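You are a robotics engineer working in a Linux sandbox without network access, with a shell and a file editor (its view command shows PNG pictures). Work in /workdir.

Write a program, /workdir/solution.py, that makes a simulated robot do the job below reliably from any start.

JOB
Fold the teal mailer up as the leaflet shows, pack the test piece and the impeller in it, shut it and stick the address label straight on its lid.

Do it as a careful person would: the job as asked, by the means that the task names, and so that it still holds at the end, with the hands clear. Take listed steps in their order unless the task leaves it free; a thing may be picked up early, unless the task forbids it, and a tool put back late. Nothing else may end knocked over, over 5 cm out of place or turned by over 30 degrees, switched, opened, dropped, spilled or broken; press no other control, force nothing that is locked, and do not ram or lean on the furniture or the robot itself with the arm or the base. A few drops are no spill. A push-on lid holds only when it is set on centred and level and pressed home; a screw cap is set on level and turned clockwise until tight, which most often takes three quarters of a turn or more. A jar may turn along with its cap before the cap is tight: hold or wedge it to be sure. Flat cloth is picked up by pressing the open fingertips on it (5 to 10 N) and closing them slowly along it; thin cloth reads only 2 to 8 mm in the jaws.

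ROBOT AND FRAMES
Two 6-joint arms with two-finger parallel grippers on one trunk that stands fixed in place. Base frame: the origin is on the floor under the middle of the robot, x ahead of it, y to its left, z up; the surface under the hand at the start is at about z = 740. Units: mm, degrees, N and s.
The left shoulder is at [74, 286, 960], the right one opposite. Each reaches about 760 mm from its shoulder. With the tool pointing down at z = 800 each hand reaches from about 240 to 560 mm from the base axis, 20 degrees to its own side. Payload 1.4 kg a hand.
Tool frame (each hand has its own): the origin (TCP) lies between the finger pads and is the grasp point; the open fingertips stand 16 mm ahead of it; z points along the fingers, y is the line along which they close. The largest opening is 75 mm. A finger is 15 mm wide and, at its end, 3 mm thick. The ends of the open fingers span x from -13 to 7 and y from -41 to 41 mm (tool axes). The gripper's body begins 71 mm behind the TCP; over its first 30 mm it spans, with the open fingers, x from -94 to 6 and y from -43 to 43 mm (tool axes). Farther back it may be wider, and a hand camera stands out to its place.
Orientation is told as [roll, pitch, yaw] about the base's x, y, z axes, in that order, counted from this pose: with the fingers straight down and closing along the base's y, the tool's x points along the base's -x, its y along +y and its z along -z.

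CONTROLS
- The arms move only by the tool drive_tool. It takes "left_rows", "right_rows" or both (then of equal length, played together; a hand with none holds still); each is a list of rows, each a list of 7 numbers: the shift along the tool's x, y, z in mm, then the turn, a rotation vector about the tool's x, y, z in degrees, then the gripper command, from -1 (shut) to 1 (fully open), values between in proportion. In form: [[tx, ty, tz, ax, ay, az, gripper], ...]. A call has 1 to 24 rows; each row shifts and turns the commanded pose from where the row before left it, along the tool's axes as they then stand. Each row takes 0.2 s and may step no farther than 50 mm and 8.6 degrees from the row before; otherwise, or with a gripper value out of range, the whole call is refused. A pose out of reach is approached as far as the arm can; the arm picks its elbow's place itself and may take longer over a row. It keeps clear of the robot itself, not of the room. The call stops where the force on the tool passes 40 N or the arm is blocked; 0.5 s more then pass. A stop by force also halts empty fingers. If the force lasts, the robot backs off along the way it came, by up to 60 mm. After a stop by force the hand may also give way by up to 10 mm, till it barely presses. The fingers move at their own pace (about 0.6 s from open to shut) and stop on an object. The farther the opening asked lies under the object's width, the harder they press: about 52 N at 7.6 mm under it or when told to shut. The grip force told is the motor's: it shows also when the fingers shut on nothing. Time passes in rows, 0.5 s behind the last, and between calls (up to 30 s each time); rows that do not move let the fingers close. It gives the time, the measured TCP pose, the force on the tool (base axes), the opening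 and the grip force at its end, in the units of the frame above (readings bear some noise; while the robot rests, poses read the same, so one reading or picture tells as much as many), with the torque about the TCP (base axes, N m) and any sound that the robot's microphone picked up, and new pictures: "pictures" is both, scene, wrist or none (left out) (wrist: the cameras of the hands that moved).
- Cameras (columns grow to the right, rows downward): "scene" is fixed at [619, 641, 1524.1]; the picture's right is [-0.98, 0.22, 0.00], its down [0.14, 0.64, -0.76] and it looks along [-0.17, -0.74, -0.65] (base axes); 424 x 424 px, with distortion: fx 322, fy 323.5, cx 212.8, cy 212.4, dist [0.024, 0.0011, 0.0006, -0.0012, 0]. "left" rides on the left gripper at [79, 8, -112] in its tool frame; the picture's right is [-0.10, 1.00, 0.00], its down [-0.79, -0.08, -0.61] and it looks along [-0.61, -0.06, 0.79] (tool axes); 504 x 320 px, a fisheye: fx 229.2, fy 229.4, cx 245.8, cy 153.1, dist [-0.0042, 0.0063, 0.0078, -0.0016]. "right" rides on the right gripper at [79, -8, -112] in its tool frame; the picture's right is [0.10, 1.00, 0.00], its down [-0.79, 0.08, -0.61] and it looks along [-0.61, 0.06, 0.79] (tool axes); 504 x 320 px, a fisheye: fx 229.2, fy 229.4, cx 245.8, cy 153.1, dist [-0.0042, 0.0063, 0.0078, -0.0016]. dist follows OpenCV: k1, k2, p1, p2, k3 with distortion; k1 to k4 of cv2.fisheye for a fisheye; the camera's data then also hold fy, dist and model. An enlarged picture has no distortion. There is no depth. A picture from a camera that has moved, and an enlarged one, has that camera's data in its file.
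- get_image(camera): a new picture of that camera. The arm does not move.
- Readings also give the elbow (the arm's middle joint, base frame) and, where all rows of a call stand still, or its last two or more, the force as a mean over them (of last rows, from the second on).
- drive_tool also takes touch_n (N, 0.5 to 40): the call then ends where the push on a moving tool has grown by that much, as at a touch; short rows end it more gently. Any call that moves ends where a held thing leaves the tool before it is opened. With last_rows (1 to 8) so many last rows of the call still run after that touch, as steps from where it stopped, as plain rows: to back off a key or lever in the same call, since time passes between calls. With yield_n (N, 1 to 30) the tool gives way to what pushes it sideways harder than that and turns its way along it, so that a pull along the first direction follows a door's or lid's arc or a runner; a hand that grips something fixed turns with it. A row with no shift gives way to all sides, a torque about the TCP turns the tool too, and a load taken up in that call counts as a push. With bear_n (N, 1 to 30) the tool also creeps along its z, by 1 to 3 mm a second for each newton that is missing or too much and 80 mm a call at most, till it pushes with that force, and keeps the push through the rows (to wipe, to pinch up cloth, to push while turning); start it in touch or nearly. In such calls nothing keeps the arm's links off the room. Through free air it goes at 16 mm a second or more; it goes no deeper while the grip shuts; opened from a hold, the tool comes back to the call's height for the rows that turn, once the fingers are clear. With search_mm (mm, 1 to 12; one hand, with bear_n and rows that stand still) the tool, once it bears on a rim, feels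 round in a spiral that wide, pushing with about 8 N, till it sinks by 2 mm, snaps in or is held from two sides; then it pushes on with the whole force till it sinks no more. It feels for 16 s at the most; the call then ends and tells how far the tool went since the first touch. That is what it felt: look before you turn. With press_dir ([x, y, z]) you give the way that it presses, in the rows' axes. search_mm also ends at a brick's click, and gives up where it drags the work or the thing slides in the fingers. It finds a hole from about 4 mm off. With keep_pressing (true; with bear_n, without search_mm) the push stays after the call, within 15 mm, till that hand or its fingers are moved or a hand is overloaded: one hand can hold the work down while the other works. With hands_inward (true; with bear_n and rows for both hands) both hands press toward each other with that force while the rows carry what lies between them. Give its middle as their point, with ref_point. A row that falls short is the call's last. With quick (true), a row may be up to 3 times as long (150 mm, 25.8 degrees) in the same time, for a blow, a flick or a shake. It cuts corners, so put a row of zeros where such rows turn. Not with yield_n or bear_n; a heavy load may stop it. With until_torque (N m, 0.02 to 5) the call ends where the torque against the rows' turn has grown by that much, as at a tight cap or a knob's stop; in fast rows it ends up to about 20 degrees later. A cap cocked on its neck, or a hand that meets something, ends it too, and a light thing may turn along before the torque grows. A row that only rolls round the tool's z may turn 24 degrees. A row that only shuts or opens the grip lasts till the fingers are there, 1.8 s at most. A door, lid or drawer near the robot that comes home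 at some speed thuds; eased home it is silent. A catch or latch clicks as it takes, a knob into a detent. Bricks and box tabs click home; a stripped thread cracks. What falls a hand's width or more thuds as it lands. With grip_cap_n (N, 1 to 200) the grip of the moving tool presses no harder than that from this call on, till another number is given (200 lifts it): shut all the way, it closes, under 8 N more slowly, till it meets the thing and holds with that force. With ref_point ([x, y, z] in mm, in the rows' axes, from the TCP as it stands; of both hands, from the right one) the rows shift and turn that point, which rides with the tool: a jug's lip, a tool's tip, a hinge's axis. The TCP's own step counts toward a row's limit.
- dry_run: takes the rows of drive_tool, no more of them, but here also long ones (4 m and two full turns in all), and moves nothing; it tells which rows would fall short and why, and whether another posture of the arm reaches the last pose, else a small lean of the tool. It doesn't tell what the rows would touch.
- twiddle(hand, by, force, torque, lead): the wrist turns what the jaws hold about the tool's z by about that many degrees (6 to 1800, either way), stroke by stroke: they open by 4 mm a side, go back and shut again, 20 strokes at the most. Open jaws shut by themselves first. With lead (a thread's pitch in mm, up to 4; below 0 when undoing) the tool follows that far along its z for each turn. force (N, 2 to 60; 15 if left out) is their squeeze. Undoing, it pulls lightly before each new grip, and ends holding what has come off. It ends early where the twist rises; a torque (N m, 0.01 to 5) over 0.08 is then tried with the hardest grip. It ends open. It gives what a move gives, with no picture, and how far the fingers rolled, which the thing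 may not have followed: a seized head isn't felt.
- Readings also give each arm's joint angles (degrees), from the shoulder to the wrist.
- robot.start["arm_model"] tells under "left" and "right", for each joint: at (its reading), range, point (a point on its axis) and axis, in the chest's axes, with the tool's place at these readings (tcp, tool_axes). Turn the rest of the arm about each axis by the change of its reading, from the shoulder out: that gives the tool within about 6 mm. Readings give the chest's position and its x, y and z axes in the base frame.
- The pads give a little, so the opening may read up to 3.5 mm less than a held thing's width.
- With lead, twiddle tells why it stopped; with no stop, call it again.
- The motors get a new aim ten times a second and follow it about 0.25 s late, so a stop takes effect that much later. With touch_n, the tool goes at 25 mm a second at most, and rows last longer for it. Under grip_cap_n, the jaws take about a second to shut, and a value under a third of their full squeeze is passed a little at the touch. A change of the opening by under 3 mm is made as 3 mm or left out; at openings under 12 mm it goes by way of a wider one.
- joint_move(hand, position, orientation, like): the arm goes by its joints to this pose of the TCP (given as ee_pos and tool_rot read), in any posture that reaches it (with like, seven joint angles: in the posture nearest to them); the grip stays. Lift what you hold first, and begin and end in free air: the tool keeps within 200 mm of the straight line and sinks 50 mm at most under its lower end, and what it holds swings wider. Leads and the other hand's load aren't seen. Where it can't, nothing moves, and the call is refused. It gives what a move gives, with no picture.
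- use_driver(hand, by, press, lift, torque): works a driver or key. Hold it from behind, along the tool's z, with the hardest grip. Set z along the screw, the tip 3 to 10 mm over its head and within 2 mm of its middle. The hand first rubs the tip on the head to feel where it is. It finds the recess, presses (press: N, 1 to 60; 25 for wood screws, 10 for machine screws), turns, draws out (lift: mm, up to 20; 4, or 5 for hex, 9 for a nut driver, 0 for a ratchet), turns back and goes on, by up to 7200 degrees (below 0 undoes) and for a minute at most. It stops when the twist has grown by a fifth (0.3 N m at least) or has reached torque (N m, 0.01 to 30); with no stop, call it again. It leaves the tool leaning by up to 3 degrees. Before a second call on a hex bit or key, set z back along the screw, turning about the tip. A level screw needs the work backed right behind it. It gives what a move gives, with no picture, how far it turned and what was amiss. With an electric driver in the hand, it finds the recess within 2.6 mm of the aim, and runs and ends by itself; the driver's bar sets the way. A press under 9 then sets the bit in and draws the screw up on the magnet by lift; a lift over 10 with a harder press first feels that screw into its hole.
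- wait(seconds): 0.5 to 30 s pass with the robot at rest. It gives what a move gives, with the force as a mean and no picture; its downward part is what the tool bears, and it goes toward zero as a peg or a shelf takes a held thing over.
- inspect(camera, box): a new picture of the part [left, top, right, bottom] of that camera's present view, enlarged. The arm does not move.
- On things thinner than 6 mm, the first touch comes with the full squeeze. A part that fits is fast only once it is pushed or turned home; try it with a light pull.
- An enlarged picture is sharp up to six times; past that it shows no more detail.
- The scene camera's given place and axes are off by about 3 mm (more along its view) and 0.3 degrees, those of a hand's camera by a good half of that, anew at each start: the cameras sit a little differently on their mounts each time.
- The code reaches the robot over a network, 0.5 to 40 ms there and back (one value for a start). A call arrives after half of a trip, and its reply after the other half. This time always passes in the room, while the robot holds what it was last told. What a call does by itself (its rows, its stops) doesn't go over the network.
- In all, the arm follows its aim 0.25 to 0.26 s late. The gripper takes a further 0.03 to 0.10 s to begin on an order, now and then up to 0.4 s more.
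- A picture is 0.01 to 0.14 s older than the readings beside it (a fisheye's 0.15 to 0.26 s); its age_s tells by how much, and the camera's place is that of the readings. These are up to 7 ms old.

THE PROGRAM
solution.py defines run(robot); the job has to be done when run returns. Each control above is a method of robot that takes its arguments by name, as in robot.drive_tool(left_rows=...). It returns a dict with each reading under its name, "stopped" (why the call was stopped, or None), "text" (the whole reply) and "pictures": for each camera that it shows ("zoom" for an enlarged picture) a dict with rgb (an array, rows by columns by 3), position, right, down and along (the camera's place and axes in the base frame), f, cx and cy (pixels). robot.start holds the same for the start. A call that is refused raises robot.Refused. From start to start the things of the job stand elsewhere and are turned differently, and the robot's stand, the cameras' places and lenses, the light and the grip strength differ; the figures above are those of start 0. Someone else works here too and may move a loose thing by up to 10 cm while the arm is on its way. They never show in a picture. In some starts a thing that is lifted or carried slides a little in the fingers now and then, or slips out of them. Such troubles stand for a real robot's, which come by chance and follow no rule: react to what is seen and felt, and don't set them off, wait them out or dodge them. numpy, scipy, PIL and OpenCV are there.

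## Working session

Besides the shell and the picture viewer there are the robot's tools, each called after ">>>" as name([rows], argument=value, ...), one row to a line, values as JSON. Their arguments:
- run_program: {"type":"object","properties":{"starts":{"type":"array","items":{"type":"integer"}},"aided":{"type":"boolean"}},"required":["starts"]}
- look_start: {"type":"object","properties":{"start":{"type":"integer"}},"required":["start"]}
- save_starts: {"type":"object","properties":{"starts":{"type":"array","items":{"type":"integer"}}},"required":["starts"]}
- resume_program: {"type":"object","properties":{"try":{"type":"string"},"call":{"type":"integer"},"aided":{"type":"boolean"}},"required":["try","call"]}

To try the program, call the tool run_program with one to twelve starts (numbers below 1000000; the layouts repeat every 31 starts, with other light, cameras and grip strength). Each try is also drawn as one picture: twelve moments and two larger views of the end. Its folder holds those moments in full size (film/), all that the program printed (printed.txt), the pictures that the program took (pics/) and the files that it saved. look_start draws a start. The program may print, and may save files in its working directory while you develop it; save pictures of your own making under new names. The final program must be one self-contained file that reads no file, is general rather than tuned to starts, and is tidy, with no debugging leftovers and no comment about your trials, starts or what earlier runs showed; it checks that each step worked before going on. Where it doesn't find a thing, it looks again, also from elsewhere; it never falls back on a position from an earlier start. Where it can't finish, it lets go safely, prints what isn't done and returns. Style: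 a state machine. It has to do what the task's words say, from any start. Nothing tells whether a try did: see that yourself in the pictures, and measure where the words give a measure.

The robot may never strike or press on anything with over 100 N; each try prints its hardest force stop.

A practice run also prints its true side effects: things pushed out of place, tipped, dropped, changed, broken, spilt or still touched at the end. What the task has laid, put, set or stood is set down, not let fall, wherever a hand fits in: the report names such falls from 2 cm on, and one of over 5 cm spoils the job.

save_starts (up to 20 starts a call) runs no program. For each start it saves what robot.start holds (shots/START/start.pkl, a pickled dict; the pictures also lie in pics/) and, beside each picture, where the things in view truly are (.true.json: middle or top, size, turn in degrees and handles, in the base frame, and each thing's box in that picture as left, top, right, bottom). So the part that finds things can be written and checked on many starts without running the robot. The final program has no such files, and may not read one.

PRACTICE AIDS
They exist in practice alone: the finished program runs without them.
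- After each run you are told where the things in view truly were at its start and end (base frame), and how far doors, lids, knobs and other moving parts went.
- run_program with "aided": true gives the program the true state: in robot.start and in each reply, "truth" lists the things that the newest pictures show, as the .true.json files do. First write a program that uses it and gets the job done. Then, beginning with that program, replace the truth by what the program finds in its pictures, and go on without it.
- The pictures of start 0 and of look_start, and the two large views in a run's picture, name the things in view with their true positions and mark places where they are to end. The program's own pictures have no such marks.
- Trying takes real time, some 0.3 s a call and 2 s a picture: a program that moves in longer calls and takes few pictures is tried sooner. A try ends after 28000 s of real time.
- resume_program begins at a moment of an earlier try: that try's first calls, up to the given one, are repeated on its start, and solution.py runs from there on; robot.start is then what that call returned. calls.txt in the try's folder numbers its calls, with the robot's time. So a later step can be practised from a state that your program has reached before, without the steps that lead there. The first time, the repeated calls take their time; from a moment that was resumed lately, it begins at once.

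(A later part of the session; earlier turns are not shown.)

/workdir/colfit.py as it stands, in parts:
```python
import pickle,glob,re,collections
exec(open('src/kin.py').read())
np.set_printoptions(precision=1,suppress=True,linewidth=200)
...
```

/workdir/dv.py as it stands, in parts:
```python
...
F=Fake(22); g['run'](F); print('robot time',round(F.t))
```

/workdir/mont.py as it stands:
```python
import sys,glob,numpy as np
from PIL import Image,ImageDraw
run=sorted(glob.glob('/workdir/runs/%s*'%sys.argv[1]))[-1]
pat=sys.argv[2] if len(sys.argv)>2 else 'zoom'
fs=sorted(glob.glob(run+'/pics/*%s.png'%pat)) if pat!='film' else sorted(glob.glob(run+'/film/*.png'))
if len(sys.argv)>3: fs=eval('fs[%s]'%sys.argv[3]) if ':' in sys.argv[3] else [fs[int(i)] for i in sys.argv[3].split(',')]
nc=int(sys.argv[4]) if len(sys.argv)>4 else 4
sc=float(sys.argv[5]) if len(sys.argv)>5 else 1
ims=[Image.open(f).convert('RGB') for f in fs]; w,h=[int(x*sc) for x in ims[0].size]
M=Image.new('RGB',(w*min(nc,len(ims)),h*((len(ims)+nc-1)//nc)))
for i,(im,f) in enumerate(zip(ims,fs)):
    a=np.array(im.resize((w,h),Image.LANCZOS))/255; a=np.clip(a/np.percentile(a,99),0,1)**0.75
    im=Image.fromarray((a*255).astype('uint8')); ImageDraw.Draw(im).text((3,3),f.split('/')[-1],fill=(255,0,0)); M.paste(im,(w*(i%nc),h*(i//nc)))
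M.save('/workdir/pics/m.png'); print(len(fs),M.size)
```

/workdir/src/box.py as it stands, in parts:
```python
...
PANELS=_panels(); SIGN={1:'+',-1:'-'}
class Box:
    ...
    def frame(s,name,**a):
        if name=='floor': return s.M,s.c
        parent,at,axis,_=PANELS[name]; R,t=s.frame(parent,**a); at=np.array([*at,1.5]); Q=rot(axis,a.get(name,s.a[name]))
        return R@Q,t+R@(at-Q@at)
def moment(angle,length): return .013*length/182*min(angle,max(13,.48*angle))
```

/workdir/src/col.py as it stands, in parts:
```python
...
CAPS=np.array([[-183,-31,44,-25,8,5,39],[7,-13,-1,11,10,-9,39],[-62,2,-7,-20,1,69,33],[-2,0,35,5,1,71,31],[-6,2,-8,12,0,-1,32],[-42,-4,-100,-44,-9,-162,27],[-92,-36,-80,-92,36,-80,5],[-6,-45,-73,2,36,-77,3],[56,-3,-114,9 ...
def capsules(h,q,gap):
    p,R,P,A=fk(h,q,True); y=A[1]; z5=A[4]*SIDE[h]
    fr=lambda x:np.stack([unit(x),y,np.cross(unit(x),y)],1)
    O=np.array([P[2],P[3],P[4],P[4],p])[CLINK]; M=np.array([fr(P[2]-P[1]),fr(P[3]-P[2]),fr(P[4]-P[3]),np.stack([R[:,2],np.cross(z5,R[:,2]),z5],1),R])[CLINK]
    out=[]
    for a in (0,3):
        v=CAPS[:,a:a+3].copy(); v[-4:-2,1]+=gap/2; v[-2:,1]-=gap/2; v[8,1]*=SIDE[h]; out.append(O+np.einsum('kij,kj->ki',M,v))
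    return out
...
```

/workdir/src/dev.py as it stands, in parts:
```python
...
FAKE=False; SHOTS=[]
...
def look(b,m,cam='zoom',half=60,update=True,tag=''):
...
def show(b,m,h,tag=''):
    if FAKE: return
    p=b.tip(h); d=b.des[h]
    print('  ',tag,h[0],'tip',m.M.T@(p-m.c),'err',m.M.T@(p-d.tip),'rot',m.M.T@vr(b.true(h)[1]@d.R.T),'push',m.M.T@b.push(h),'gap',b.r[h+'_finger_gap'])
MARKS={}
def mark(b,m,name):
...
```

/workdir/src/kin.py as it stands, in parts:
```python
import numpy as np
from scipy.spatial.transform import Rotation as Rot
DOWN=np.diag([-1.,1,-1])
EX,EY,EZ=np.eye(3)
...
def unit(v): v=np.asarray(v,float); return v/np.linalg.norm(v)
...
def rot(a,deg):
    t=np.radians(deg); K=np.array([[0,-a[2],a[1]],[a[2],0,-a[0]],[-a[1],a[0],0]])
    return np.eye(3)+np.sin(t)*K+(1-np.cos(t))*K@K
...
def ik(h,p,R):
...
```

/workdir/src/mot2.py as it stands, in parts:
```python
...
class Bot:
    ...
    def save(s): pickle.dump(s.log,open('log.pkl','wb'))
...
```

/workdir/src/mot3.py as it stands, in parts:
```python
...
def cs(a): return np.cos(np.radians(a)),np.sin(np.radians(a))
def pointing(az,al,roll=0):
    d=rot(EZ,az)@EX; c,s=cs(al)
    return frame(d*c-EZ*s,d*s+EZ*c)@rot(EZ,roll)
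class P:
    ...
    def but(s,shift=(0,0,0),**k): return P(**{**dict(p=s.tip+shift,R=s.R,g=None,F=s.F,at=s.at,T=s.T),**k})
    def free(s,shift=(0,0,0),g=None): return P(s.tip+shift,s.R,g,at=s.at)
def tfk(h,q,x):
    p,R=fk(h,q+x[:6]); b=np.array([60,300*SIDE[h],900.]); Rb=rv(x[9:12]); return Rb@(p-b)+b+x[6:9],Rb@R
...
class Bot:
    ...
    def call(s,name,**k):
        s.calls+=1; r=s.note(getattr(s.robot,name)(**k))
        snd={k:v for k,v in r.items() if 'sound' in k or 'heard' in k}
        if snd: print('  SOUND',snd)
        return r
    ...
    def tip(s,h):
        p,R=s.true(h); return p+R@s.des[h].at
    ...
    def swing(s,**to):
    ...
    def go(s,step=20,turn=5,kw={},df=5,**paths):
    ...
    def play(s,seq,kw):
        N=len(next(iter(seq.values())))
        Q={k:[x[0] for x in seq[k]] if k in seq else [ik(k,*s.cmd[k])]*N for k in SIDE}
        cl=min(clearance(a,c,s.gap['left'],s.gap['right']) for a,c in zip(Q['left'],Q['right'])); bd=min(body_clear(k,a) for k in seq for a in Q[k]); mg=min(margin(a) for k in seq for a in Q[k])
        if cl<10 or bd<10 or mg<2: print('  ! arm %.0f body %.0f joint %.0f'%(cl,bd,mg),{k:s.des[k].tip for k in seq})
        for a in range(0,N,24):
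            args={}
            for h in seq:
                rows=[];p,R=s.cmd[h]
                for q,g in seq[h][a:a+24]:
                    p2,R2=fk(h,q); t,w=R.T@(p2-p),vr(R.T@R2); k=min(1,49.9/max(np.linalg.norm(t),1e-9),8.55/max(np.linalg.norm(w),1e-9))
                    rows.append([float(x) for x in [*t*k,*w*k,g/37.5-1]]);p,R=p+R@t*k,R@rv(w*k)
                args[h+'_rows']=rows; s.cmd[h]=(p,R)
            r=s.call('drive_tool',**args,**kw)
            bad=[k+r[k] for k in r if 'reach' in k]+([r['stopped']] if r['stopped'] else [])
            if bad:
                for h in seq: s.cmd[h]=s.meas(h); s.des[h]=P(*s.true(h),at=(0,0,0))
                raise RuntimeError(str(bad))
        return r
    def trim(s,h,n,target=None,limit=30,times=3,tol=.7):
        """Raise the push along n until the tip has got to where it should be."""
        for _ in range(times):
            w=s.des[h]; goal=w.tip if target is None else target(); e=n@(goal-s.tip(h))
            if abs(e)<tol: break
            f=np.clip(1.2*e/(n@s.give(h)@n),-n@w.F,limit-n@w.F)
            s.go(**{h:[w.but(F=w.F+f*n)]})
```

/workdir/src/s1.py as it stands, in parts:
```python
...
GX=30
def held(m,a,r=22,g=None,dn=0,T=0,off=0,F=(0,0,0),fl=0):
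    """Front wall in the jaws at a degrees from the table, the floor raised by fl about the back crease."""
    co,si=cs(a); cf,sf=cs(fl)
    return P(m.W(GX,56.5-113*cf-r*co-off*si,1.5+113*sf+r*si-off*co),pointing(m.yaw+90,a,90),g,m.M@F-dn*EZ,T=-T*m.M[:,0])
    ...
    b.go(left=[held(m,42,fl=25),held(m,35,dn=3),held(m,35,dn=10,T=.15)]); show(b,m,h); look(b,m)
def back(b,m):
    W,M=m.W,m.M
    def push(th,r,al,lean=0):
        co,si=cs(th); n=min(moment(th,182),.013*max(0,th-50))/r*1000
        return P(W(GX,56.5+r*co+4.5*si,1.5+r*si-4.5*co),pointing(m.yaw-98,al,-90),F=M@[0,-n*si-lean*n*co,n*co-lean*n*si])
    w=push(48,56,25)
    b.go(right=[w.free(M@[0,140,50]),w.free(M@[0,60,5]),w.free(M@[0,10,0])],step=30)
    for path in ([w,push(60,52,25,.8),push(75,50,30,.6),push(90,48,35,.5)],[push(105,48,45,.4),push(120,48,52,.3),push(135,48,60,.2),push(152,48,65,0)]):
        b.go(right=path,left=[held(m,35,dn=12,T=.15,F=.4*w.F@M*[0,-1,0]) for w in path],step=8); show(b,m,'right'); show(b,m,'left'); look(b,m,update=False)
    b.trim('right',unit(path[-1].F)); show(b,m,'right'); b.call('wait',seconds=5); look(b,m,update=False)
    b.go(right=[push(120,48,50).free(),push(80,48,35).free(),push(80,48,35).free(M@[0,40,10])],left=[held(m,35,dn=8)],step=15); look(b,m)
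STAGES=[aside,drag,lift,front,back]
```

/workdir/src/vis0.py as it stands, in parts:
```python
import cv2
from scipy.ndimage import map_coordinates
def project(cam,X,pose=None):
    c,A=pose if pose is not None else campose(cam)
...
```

```bash
cd /workdir && sed -i 's/return .013\*length/return .0065*length/' src/box.py && python3 - <<'E'
s=open('src/s1.py').read()
s=s[:s.index("def back")]+'''def back(b,m):
    W,M=m.W,m.M
    def push(th,r,al,extra=0):
        co,si=cs(th); n=min(moment(th,182),.0065*max(0,th-45))/r*850+extra
        return P(W(GX,56.5+r*co+4*si,1.5+r*si-4*co),pointing(m.yaw-90,al,-90),F=M@[0,-n*si,n*co])
    w=push(45,56,18)
    b.go(right=[w.free(M@[0,140,50]),w.free(M@[0,60,5]),w.free(M@[0,10,0])],step=30)
    path=[w,push(60,54,18),push(75,54,18),push(90,54,18),push(105,54,22),push(120,54,32),push(135,54,46),push(150,54,60,8)]
    b.go(right=path,left=[held(m,35,dn=12,T=.15,F=.3*w.F@M*[0,-1,0]) for w in path],step=10); show(b,m,'right'); show(b,m,'left')
    hinge=lambda:(b.tip('left')-held(m,35).tip)@M[:,1]*M[:,1]
    b.trim('right',unit(path[-1].F),target=lambda:path[-1].tip+hinge(),limit=28); show(b,m,'right'); b.call('wait',seconds=5); show(b,m,'right'); look(b,m,update=False)
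    b.go(right=[push(135,54,46),push(110,54,30).free(),push(80,54,25).free(),push(80,54,25).free(M@[0,50,30])],left=[held(m,35,dn=8)],step=15); look(b,m)
def carry(b,m):
    b.go(left=[held(m,a,dn=6,T=moment(a,182)*.7) for a in range(45,96,10)],right=[P((330,-300,900),pointing(60,70,-90))],step=40)
    to=Box((390,0),-90); path=[]
    for f in np.linspace(0,1,7)[1:]:
        x=Box(m.c+(to.c-m.c)*f,m.yaw+f*((to.yaw-m.yaw+180)%360-180)); path.append(held(x,95,dn=3,T=.2))
    b.go(left=path,turn=7); m.c[:]=to.c; m.yaw=to.yaw
    b.go(left=[held(m,75,dn=4,T=.1),held(m,52),held(m,52,g=40),held(m,52),held(m,52,90)])
    b.swing(left=P((330,250,900),pointing(-30,70,180)),right=P((330,-250,900),pointing(30,70,180))); m.a['front']=52; look(b,m)
STAGES=[aside,drag,lift,front,back,carry]
'''
open('src/s1.py','w').write(s)
E
cat > src/s2.py <<'E'
HAND={1:'right',-1:'left'}
def hold(m,s,a,r=25,g=None,dn=0,T=0,lean=35,tilt=0,F=(0,0,0)):
    """The holder's grip on the front wall while side s is worked on; tilt lifts that side."""
    co,si=cs(a); cl,sl=cs(lean); u=np.array([0,-co,si]); x=np.array([s,0,0.])
    R=frame(x*sl-u*cl,-x*cl-u*sl); p=np.array([-35*s,-56.5,1.5])+r*u
    Q=rot(-s*EY,tilt); e=np.array([-93.3*s,0,0]); p=e+Q@(p-e)
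    return P(m.W(*p),m.M@Q@R,g,m.M@F-dn*EZ,T=-T*m.M@Q[:,0])
def worker(m,s,al,lean):
    """Tool pointing inward at al below level, the jaws closing across the side crease, leaning toward the lid."""
    co,si=cs(al); cl,sl=cs(lean); d=np.array([-s*co,0,-si]); return m.M@frame(d*cl+EY*sl,d*sl-EY*cl)
def take(b,m,s):
    h=HAND[-s]; a=m.a['front']; w=hold(m,s,a); out=-w.R[:,2]
    b.swing(**{h:w.free(out*85,36)}); b.go(**{h:[w.free(out*40),w,w.but(g=0),w,w]}); show(b,m,h)
    b.go(**{h:[hold(m,s,x,dn=12,T=.0065*(x-a)) for x in np.linspace(a,88,5)[1:]]}); show(b,m,h); m.a['front']=88; look(b,m,h)
def ears(b,m,s):
    h=HAND[s]; W=m.W
    for name,e,leans in (('bear',1,(15,30)),('fear',-1,(10,-15))):
        name+=SIGN[s]
        def at(a,r=42,off=6,lean=0,load=1):
            R,t=m.frame(name,**{name:a}); n=moment(max(a,0),58)/r*1000*load
            return P(R@[s*(90+r),e*(56.5+27),1.5-off]+t,worker(m,s,30,lean),F=n*R[:,2])
        a0=min(m.a[name],0)-8; w=at(a0,lean=leans[0]); out=m.M@[s,0,0]
        b.swing(**{h:w.free(out*50+EZ*40,0)})
        path=[w.free(out*30),w]+[at(a,lean=np.interp(a,(60,130),leans)) for a in range(10,151,20)]
        b.go(**{h:path},step=14,turn=7); show(b,m,h); b.call('wait',seconds=2); look(b,m,HAND[-s],update=False)
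        w=at(120,lean=leans[1],load=0); b.go(**{h:[w,P(W(s*105,e*10,40),w.R),P(W(s*160,0,65),w.R)]})
    look(b,m,HAND[-s])
def raise_side(b,m,s):
    h=HAND[s]; o=HAND[-s]; W,M=m.W,m.M; H=lambda tilt,dn=8,F=(0,0,0):hold(m,s,88,dn=dn,T=.23,tilt=tilt,F=F)
    def at(a,al,r=50,load=1):
        co,si=cs(a); n=moment(a,117)/r*1000*load
        return P(W(s*(93.3+r*co+4*si),0,1.5+r*si-4*co),worker(m,s,al,30),F=M@[-s*n*si,0,n*co])
    R=worker(m,s,22,30)
    b.go(**{h:[P(W(s*260,-30,70),R)]},step=40); b.go(**{o:[H(20)]}); look(b,m,update=False)
    b.go(**{h:[P(W(s*245,-30,18),R),P(W(s*150,0,18),R)]},step=25)
    b.go(**{h:[at(30,22,55),at(45,22,53),at(60,22),at(75,22),at(91,22,48,1.3)],o:[H(10),H(0,12),H(0,15),H(0,15),H(0,15,(s*2,0,0))]},step=10); show(b,m,h); show(b,m,o); look(b,m,o,update=False); look(b,m,update=False)
def take1(b,m): take(b,m,-1)
def ears1(b,m): ears(b,m,-1)
def raise1(b,m): raise_side(b,m,-1)
STAGES+=[take1,ears1,raise1]
E
python3 dv.py s1,s2 030:front
```

```text
resume runs/030_start22 call 29
== mark back call 33
 recent call last):
  File "solution.py", line 241, in run
    for f in todo: f(b,m); mark(b,m,f.__name__)
                   ~^^^^^
  File "solution.py", line 308, in carry
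    b.go(left=path,turn=7); m.c[:]=to.c; m.yaw=to.yaw
    ~~~~^^^^^^^^^^^^^^^^^^
  File "solution.py", line 146, in go
    f=k/m; q=s.joints(h,P(a0+(t.tip-a0)*f,a.R@rv(vr(a.R.T@t.R)*f),at=t.at))
             ~~~~~~~~^^^^^^^^^^^^^^^^^^^^^^^^^^^^^^^^^^^^^^^^^^^^^^^^^^^^^^
  File "solution.py", line 122, in joints
    if margin(q)<0: raise RuntimeError(f'reach {h} {w.tip} {q}')
                    ^^^^^^^^^^^^^^^^^^^^^^^^^^^^^^^^^^^^^^^^^^^^
RuntimeError: reach left [334.8 -10.5 763.4] [ 43.   40.2  96.8  44.4  85.  119.8]

robot time 18
```

```bash
cd /workdir && python3 - <<'E'
s=open('src/s1.py').read()
s=s.replace("to=Box((390,0),-90); path=[]","to=Box((400,20),-112); path=[]")
open('src/s1.py','w').write(s)
s=open('src/s2.py').read()
s=s.replace("show(b,m,h); m.a['front']=88; look(b,m,h)","""m.a['front']=88
    to=Box((390,0),-90); b.go(**{h:[hold(to,s,88,dn=3,T=.23),hold(to,s,88,dn=12,T=.23)]}); m.c[:]=to.c; m.yaw=to.yaw; show(b,m,h); look(b,m,h)""")
open('src/s2.py','w').write(s)
E
python3 dv.py s1,s2 030:front
```

```text
resume runs/030_start22 call 29
== mark back call 33
  ! arm 228 body 9 joint 3 {'left': array([285. ,  34.1, 812.4])}
== mark carry call 38
  ! arm 183 body -20 joint 30 {'right': array([262.2, -14.7, 816.1])}
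  ! arm 145 body -7 joint 32 {'right': array([320.2,  14.5, 761.2])}
  ! arm 150 body -1 joint 37 {'right': array([333.7,   9. , 766.5])}
== mark take1 call 42
== mark ears1 call 50
== mark raise1 call 54
robot time 64
```

```bash
cd /workdir && sed -i 's/to=Box((400,20),-112)/to=Box((445,30),-112)/' src/s1.py && sed -i 's/to=Box((390,0),-90)/to=Box((400,0),-90)/' src/s2.py && python3 dv.py s1,s2 030:front
```

```text
resume runs/030_start22 call 29
== mark back call 33
== mark carry call 38
== mark take1 call 42
== mark ears1 call 50
== mark raise1 call 54
robot time 64
```

>>> resume_program(try="runs/030_start22", call=29, aided=true)

```text
start 22: the program ran to its end; ended at 144 s after 38 calls; force stops 0; side effects: sp box front is still touched; sp box left side is still touched; picture: runs/032_start22/film.png
truly, at the start (base frame, mm): teal mailer middle [433.0, -12.0, 741.0], turned -180.0 degrees; test piece middle [264.0, 212.0, 749.0], turned 80.0 degrees; teal mailer inside top [433.0, -16.0, 743.0], turned -180.0 degrees; impeller middle [492.0, 318.0, 749.0], turned -51.0 degrees; address label middle [363.0, -390.0, 815.0], turned -90.0 degrees; teal mailer right lid wing middle [328.0, -187.0, 741.0], turned to 0.0 degrees (shut 90.0, open 0.0); teal mailer lid middle [433.0, -187.0, 741.0], turned to -0.0 degrees (shut 90.0, open 0.0); teal mailer right back ear middle [318.0, -99.0, 741.0], turned to 0.0 degrees (shut 90.0, open 0.0); teal mailer back wall middle [433.0, -100.0, 741.0], turned to -0.0 degrees (shut 90.0, open 0.0); teal mailer tuck flap middle [433.0, -269.0, 741.0], turned to -0.0 degrees (shut 90.0, open 0.0); teal mailer right outer wall middle [308.0, -12.0, 741.0], turned to -0.0 degrees (shut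 90.0, open 0.0); teal mailer left lid wing middle [538.0, -187.0, 741.0], turned to 0.0 degrees (shut 90.0, open 0.0); teal mailer right front ear middle [318.0, 74.0, 741.0], turned to -0.0 degrees (shut 90.0, open 0.0); label feeder middle [401.0, -390.0, 777.0], turned -90.0 degrees; teal mailer right wall top middle [273.0, -12.0, 741.0], turned to 0.0 degrees (shut 90.0, open 0.0); teal mailer right inner wall middle [239.0, -12.0, 741.0], turned to 0.0 degrees (shut 90.0, open 0.0)
truly, at the end (base frame, mm): teal mailer middle [382.0, -20.0, 741.0], turned -92.0 degrees; test piece middle [425.0, 478.0, 749.0], turned -169.0 degrees; teal mailer inside top [386.0, -20.0, 743.0], turned -92.0 degrees; impeller middle [518.0, 448.0, 749.0], turned 10.0 degrees; teal mailer left wall top middle [386.0, 84.0, 807.0], turned to 1.4 degrees (shut 90.0, open 0.0); teal mailer left inner wall middle [386.0, 88.0, 841.0], turned to 1.2 degrees (shut 90.0, open 0.0); teal mailer left outer wall middle [386.0, 79.0, 773.0], turned to 80.6 degrees (shut 90.0, open 0.0); teal mailer front wall middle [327.0, -18.0, 773.0], turned to 92.4 degrees (shut 90.0, open 0.0); teal mailer left front ear middle [355.0, 71.0, 771.0], turned to 89.2 degrees (shut 90.0, open 0.0); teal mailer left back ear middle [434.0, 71.0, 780.0], turned to 84.6 degrees (shut 90.0, open 0.0); teal mailer right front ear middle [323.0, -133.0, 772.0], turned to -0.1 degrees (shut 90.0, open 0.0); teal mailer right outer wall middle [378.0, -145.0, 742.0], turned to 0.6 degrees (shut 90.0, open 0.0); teal mailer left lid wing middle [497.0, 81.0, 846.0], turned to -1.5 degrees (shut 90.0, open 0.0); teal mailer right wall top middle [377.0, -180.0, 742.0], turned to 1.2 degrees (shut 90.0, open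 0.0); teal mailer back wall middle [453.0, -22.0, 770.0], turned to 62.8 degrees (shut 90.0, open 0.0); teal mailer right back ear middle [450.0, -137.0, 768.0], turned to -3.9 degrees (shut 90.0, open 0.0)
truly, parts that move: teal mailer right lid wing turns from 90 (shut) to 0 (open) degrees: 0 at the start, 0 to 0.5 on the way, 0.4 at the end; teal mailer lid turns from 90 (shut) to 0 (open) degrees: -0 at the start, -0.3 to 0.2 on the way, 0 at the end; teal mailer right back ear turns from 90 (shut) to 0 (open) degrees: 0 at the start, -16.1 to 0.3 on the way, -3.9 at the end; teal mailer back wall turns from 90 (shut) to 0 (open) degrees: -0 at the start, -0 to 143.6 on the way, 62.8 at the end; teal mailer tuck flap turns from 90 (shut) to 0 (open) degrees: -0 at the start, -0 to -0 on the way, 0 at the end; teal mailer right outer wall turns from 90 (shut) to 0 (open) degrees: -0 at the start, -0 to 2.7 on the way, 0.6 at the end; teal mailer left lid wing turns from 90 (shut) to 0 (open) degrees: 0 at the start, -1.5 to 0.1 on the way, -1.5 at the end; teal mailer right front ear turns from 90 (shut) to 0 (open) degrees: -0 at the start, -0.1 to -0 on the way, -0.1 at the end
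    r tip [34.9 14.6 30. ] err [ 4.9  2.9 -2. ] rot [ 0.3 -1.3  0.4] push [ -0.3  -8.5 -14.2] gap 0.0
    l tip [ 31.3 -72.7   8. ] err [ 1.3  1.8 -6.1] rot [-0.3  0.1 -0.7] push [  0.4   0.2 -11. ] gap 2.0
    r tip [34.8 13.2 28.4] err [ 4.8  1.5 -3.5] rot [ 0.8 -1.3  0.6] push [ -0.6  -6.7 -10.8] gap 0.0
    r tip [35.1 12.8 28. ] err [ 5.1  1.1 -4. ] rot [ 0.9 -1.1  0.6] push [ -0.6  -6.2 -10.1] gap 0.0
  t=80 box [420.0, 91.0, 741.0] -179.0 tilt 0 front=34 back=144 bear+=-16 bear-=-16
  t=84 box [420.0, 91.0, 741.0] -179.0 tilt 0 front=34 back=83 bear+=-4
== mark back call 38
  t=101 box [436.0, 37.0, 741.0] -111.0 tilt 0 front=52 bear+=-4
== mark carry call 44
    r tip [ 34.  -71.4  20.6] err [-1.   0.6 -0.5] rot [-0.  -0.2  0.1] push [ 0.4 -0.5  0.7] gap 2.0
    r tip [ 32. -64.  25.] err [-3.  -6.6 -1.5] rot [-1.3  0.4  0.2] push [ 2.8 -1.1 -8.3] gap 2.0
  t=112 box [396.0, 0.0, 742.0] -90.0 tilt 0 front=89 back=77 bear+=-4
== mark take1 call 49
    l tip [-58.   49.   38.4] err [-1.4 12.   4.8] rot [2.3 0.5 1.6] push [0.3 0.5 0.3] gap 0.0
  t=122 box [395.0, 0.0, 741.0] -90.0 tilt 0 front=89 back=61 bear-=149
    l tip [-57.8 -33.9  32.6] err [-1.2 -3.   3.5] rot [-1.7 -0.8  0.5] push [ 3.3 -2.8 -1.6] gap 0.0
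  t=133 box [395.0, -1.0, 741.0] -90.0 tilt 0 front=89 back=68 bear+=-4 fear-=152 bear-=108
  t=135 box [395.0, -1.0, 741.0] -90.0 tilt 0 front=89 back=62 fear-=85 bear-=83 wing-=-2
== mark ears1 call 60
  t=139 box [388.0, -25.0, 752.0] -91.0 tilt 5 front=89 back=62 bear+=-4 outer+=3 top+=2 fear-=85 bear-=83
    l tip [-89.7   0.9  62.7] err [ 6.8  0.9 13.1] rot [ 2.9 -1.6 -1.8] push [ 2.6 -0.6 -2.6] gap 0.0
    r tip [ 48.6 -70.5  23.9] err [ 13.6 -13.1  -2.6] rot [-4.9 -1.7 -1.6] push [ -7.5   1.3 -24.6] gap 2.0
  t=144 box [382.0, -20.0, 741.0] -92.0 tilt 0 front=92 back=63 top+=1 fear-=89 bear-=85 outer-=81 top-=1 inner-=1 wing-=-2
  t=144 box [382.0, -20.0, 741.0] -92.0 tilt 0 front=92 back=63 top+=1 fear-=89 bear-=85 outer-=81 top-=1 inner-=1 wing-=-2
== mark raise1 call 67
```

```bash
cd /workdir && ls runs/032_start22/pics/*.png | tail -12 | xargs -n1 basename | tr '\n' ' '; python3 mont.py 032 right -5: 3 0.9; cp pics/m.png pics/m0.png; python3 mont.py 032 film 5:12 4 0.6; python3 -c "
from PIL import Image
a=Image.open('pics/m0.png');b=Image.open('pics/m.png');M=Image.new('RGB',(max(a.width,b.width),a.height+b.height));M.paste(a,(0,0));M.paste(b,(0,a.height));M.save('pics/m.png')"
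```

```text
043_zoom.png 052_zoom.png 054_zoom.png 062_zoom.png 069_right.png 074_right.png 080_right.png 082_right.png 086_zoom.png 089_right.png 090_zoom.png 5 (1359, 576)
7 (1536, 480)
```

View /workdir/pics/m.png

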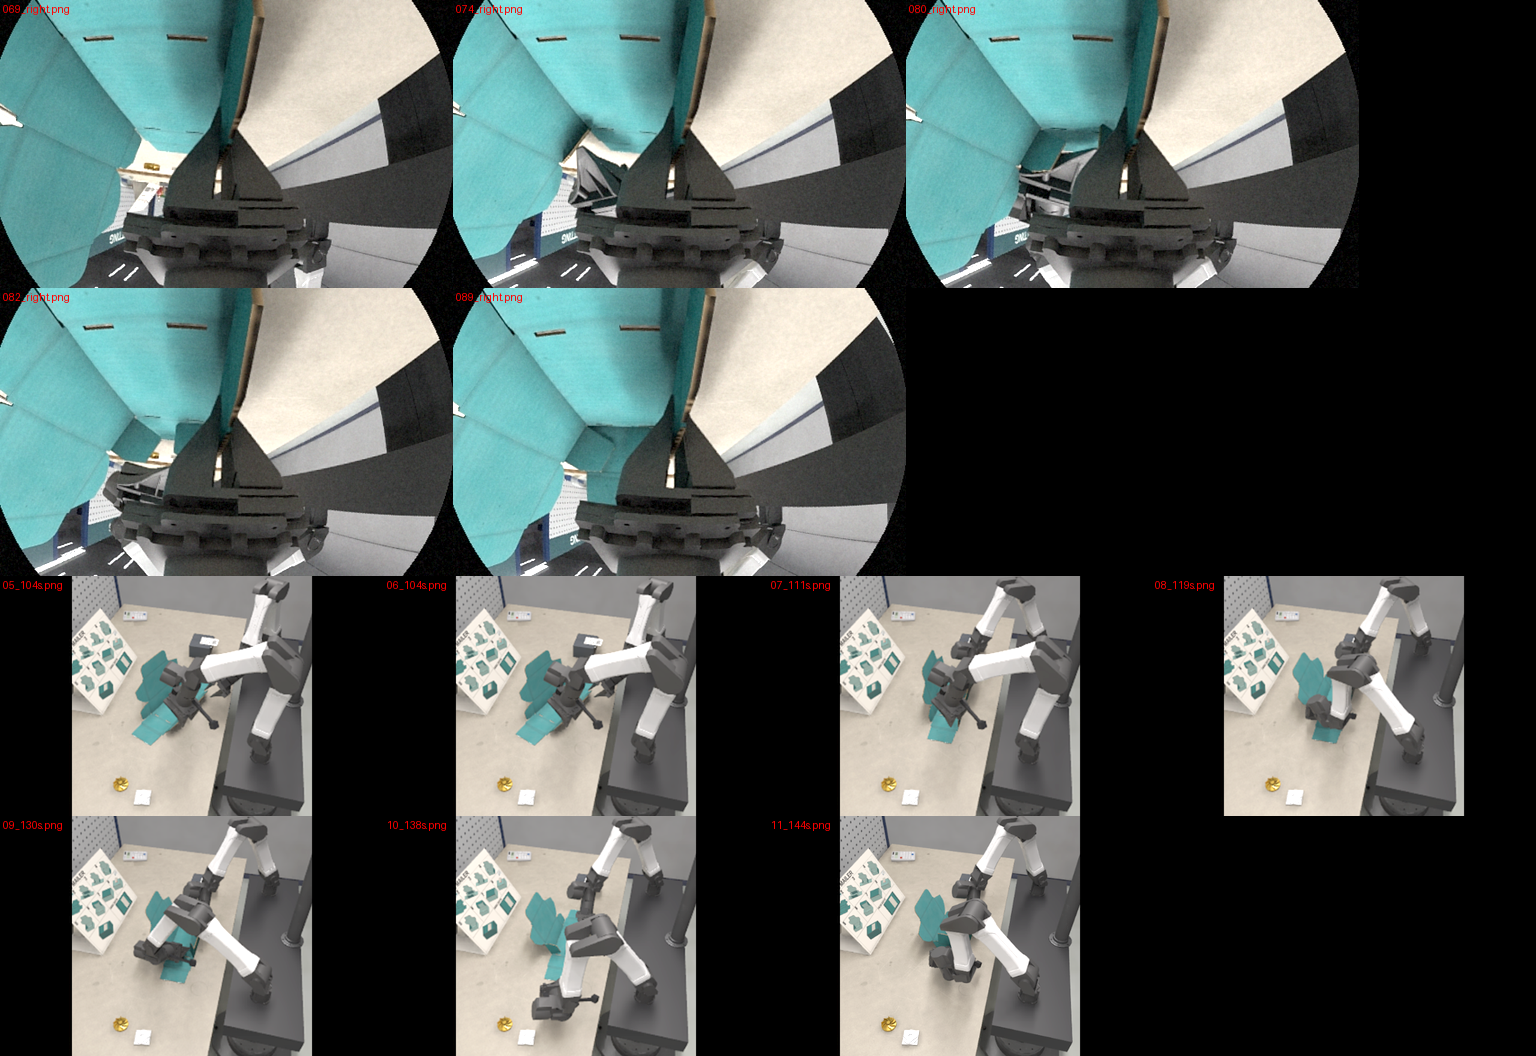

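```bash
cd /workdir && cat > src/t1.py <<'E'
def idle(b,m):
    for t in (5,15,20): b.call('wait',seconds=t); look(b,m,half=110)
STAGES=STAGES[:5]+[idle]
E
python3 dv.py s1,s2,t1 032:back
```

```text
resume runs/032_start22 call 38
== mark idle call 41
robot time 0
```

>>> resume_program(try="runs/032_start22", call=38, aided=true)

```text
start 22: the program ran to its end; ended at 126 s after 6 calls; force stops 0; side effects: sp box front is still touched; picture: runs/033_start22/film.png
truly, at the start (base frame, mm): teal mailer middle [433.0, -12.0, 741.0], turned -180.0 degrees; test piece middle [264.0, 212.0, 749.0], turned 80.0 degrees; teal mailer inside top [433.0, -16.0, 743.0], turned -180.0 degrees; impeller middle [492.0, 318.0, 749.0], turned -51.0 degrees; address label middle [363.0, -390.0, 815.0], turned -90.0 degrees; teal mailer right lid wing middle [328.0, -187.0, 741.0], turned to 0.0 degrees (shut 90.0, open 0.0); teal mailer lid middle [433.0, -187.0, 741.0], turned to -0.0 degrees (shut 90.0, open 0.0); teal mailer right back ear middle [318.0, -99.0, 741.0], turned to 0.0 degrees (shut 90.0, open 0.0); teal mailer back wall middle [433.0, -100.0, 741.0], turned to -0.0 degrees (shut 90.0, open 0.0); teal mailer tuck flap middle [433.0, -269.0, 741.0], turned to -0.0 degrees (shut 90.0, open 0.0); teal mailer right outer wall middle [308.0, -12.0, 741.0], turned to -0.0 degrees (shut 90.0, open 0.0); teal mailer left lid wing middle [538.0, -187.0, 741.0], turned to 0.0 degrees (shut 90.0, open 0.0); teal mailer right front ear middle [318.0, 74.0, 741.0], turned to -0.0 degrees (shut 90.0, open 0.0); label feeder middle [401.0, -390.0, 777.0], turned -90.0 degrees; teal mailer right wall top middle [273.0, -12.0, 741.0], turned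 to 0.0 degrees (shut 90.0, open 0.0); teal mailer right inner wall middle [239.0, -12.0, 741.0], turned to 0.0 degrees (shut 90.0, open 0.0)
truly, at the end (base frame, mm): teal mailer middle [420.0, 91.0, 741.0], turned -179.0 degrees; test piece middle [425.0, 478.0, 749.0], turned -169.0 degrees; teal mailer inside top [420.0, 87.0, 743.0], turned -179.0 degrees; impeller middle [518.0, 448.0, 749.0], turned 10.0 degrees; address label middle [363.0, -390.0, 815.0], turned -90.0 degrees; teal mailer front wall middle [419.0, 174.0, 759.0], turned to 34.0 degrees (shut 90.0, open 0.0); teal mailer lid middle [421.0, 20.0, 859.0], turned to -0.3 degrees (shut 90.0, open 0.0); teal mailer right front ear middle [304.0, 171.0, 758.0], turned to 0.0 degrees (shut 90.0, open 0.0); teal mailer back wall middle [421.0, 31.0, 773.0], turned to 83.0 degrees (shut 90.0, open 0.0); teal mailer right lid wing middle [316.0, 19.0, 859.0], turned to 0.4 degrees (shut 90.0, open 0.0); teal mailer right outer wall middle [295.0, 90.0, 742.0], turned to 0.0 degrees (shut 90.0, open 0.0); teal mailer tuck flap middle [421.0, 10.0, 941.0], turned to 0.0 degrees (shut 90.0, open 0.0); teal mailer right back ear middle [306.0, 28.0, 771.0], turned to -4.0 degrees (shut 90.0, open 0.0); teal mailer left front ear middle [534.0, 174.0, 758.0], turned to -0.0 degrees (shut 90.0, open 0.0); teal mailer right wall top middle [260.0, 89.0, 742.0], turned to -0.0 degrees (shut 90.0, open 0.0); teal mailer left lid wing middle [526.0, 21.0, 859.0], turned to 0.1 degrees (shut 90.0, open 0.0)
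truly, parts that move: teal mailer right lid wing turns from 90 (shut) to 0 (open) degrees: 0 at the start, 0 to 0.5 on the way, 0.4 at the end; teal mailer lid turns from 90 (shut) to 0 (open) degrees: -0 at the start, -0.3 to 0.2 on the way, -0.3 at the end; teal mailer right back ear turns from 90 (shut) to 0 (open) degrees: 0 at the start, -16.1 to 0.3 on the way, -4 at the end; teal mailer back wall turns from 90 (shut) to 0 (open) degrees: -0 at the start, -0 to 143.6 on the way, 83 at the end; teal mailer tuck flap turns from 90 (shut) to 0 (open) degrees: -0 at the start, -0 to -0 on the way, 0 at the end; teal mailer right outer wall turns from 90 (shut) to 0 (open) degrees: -0 at the start, -0 to 0.6 on the way, 0 at the end; teal mailer left lid wing turns from 90 (shut) to 0 (open) degrees: 0 at the start, 0 to 0.1 on the way, 0.1 at the end; teal mailer right front ear turns from 90 (shut) to 0 (open) degrees: -0 at the start, -0 to -0 on the way, 0 at the end
  t=89 box [420.0, 91.0, 741.0] -179.0 tilt 0 front=34 back=83 bear+=-4
  t=105 box [420.0, 91.0, 741.0] -179.0 tilt 0 front=34 back=83 bear+=-4
  t=126 box [420.0, 91.0, 741.0] -179.0 tilt 0 front=34 back=83 bear+=-4
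== mark idle call 44
```

```bash
cd /workdir && cat >> src/box.py <<'E'
def box_gap(m,pts,skip=()):
    """Distance from each point to each panel."""
    out={}
    for k,(_,_,_,poly) in PANELS.items():
        if k in skip: continue
        R,t=m.frame(k); p=(pts-t)@R; A=cv2.convexHull(np.array(poly,'f4'))[:,0]; E=np.roll(A,-1,0)-A; N=np.stack([E[:,1],-E[:,0]],1); N/=np.linalg.norm(N,axis=1)[:,None]
        d=np.maximum((p[:,:2]@N.T-np.sum(A*N,1)).max(1),0); out[k]=np.hypot(d,p[:,2]-1.5)-1.5
    return out
E
python3 - <<'E'
s=open('src/kin.py').read()
if 'cv2' not in s: open('src/kin.py','w').write(s.replace("import numpy as np\n","import cv2\nimport numpy as np\n"))
s=open('src/mot3.py').read()
s=s.replace("        for a in range(0,N,24):","        near(s,seq)\n        for a in range(0,N,24):")
open('src/mot3.py','w').write(s)
s=open('src/dev.py').read()
s=s.replace("MARKS={}","""CAPN='upper upper fore fore pitch body rail rail camera'.split(); NOW={}
def near(b,seq):
    if not FAKE: return
    for h in seq:
        worst=(99,)
        for q,g in seq[h]:
            p,R=tfk(h,q,b.x[h]); q=ik(h,p,R); a0,a1=capsules(h,q,g); pts=(a0[:9,None]+(a1-a0)[:9,None]*np.linspace(0,1,8)[:,None]).reshape(-1,3); r=np.repeat(CAPS[:9,6],8)
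            G=box_gap(NOW['m'],pts); G['table']=pts[:,2]-TABLE
            for k,d in G.items(): i=np.argmin(d-r); worst=min(worst,(round(float(d[i]-r[i])),CAPN[i//8],k))
        if worst[0]<10: print('  ~',h,*worst,'line',traceback.extract_stack()[-4].lineno,traceback.extract_stack()[-4].name)
MARKS={}""").replace("    try:\n        for f in todo","    NOW['m']=m\n    try:\n        for f in todo")
open('src/dev.py','w').write(s)
s=open('src/s1.py').read()
s=s.replace("left=[held(m,35,dn=8)],step=15); look(b,m)","left=[held(m,35,dn=8)],step=15); m.a.update(back=83,front=35); look(b,m)")
open('src/s1.py','w').write(s)
E
sed -i "s/    b.go(left=\[held(m,a,dn=6,T=moment(a,182)\*.7)/    m.a.update(back=83)\n&/" src/s1.py; python3 dv.py s1,s2 032:back
```

```text
resume runs/032_start22 call 38
  ~ left -26 fore flap line 330 carry
== mark carry call 43
== mark take1 call 47
  ~ left 7 camera fear- line 359 ears
  ~ left -3 rail wing- line 359 ears
  ~ left 9 body bear- line 360 ears
== mark ears1 call 55
  ~ right 8 rail fear+ line 368 raise_side
  ~ left 7 rail table line 369 raise_side
  ~ right -4 rail fear+ line 370 raise_side
== mark raise1 call 59
robot time 52
```

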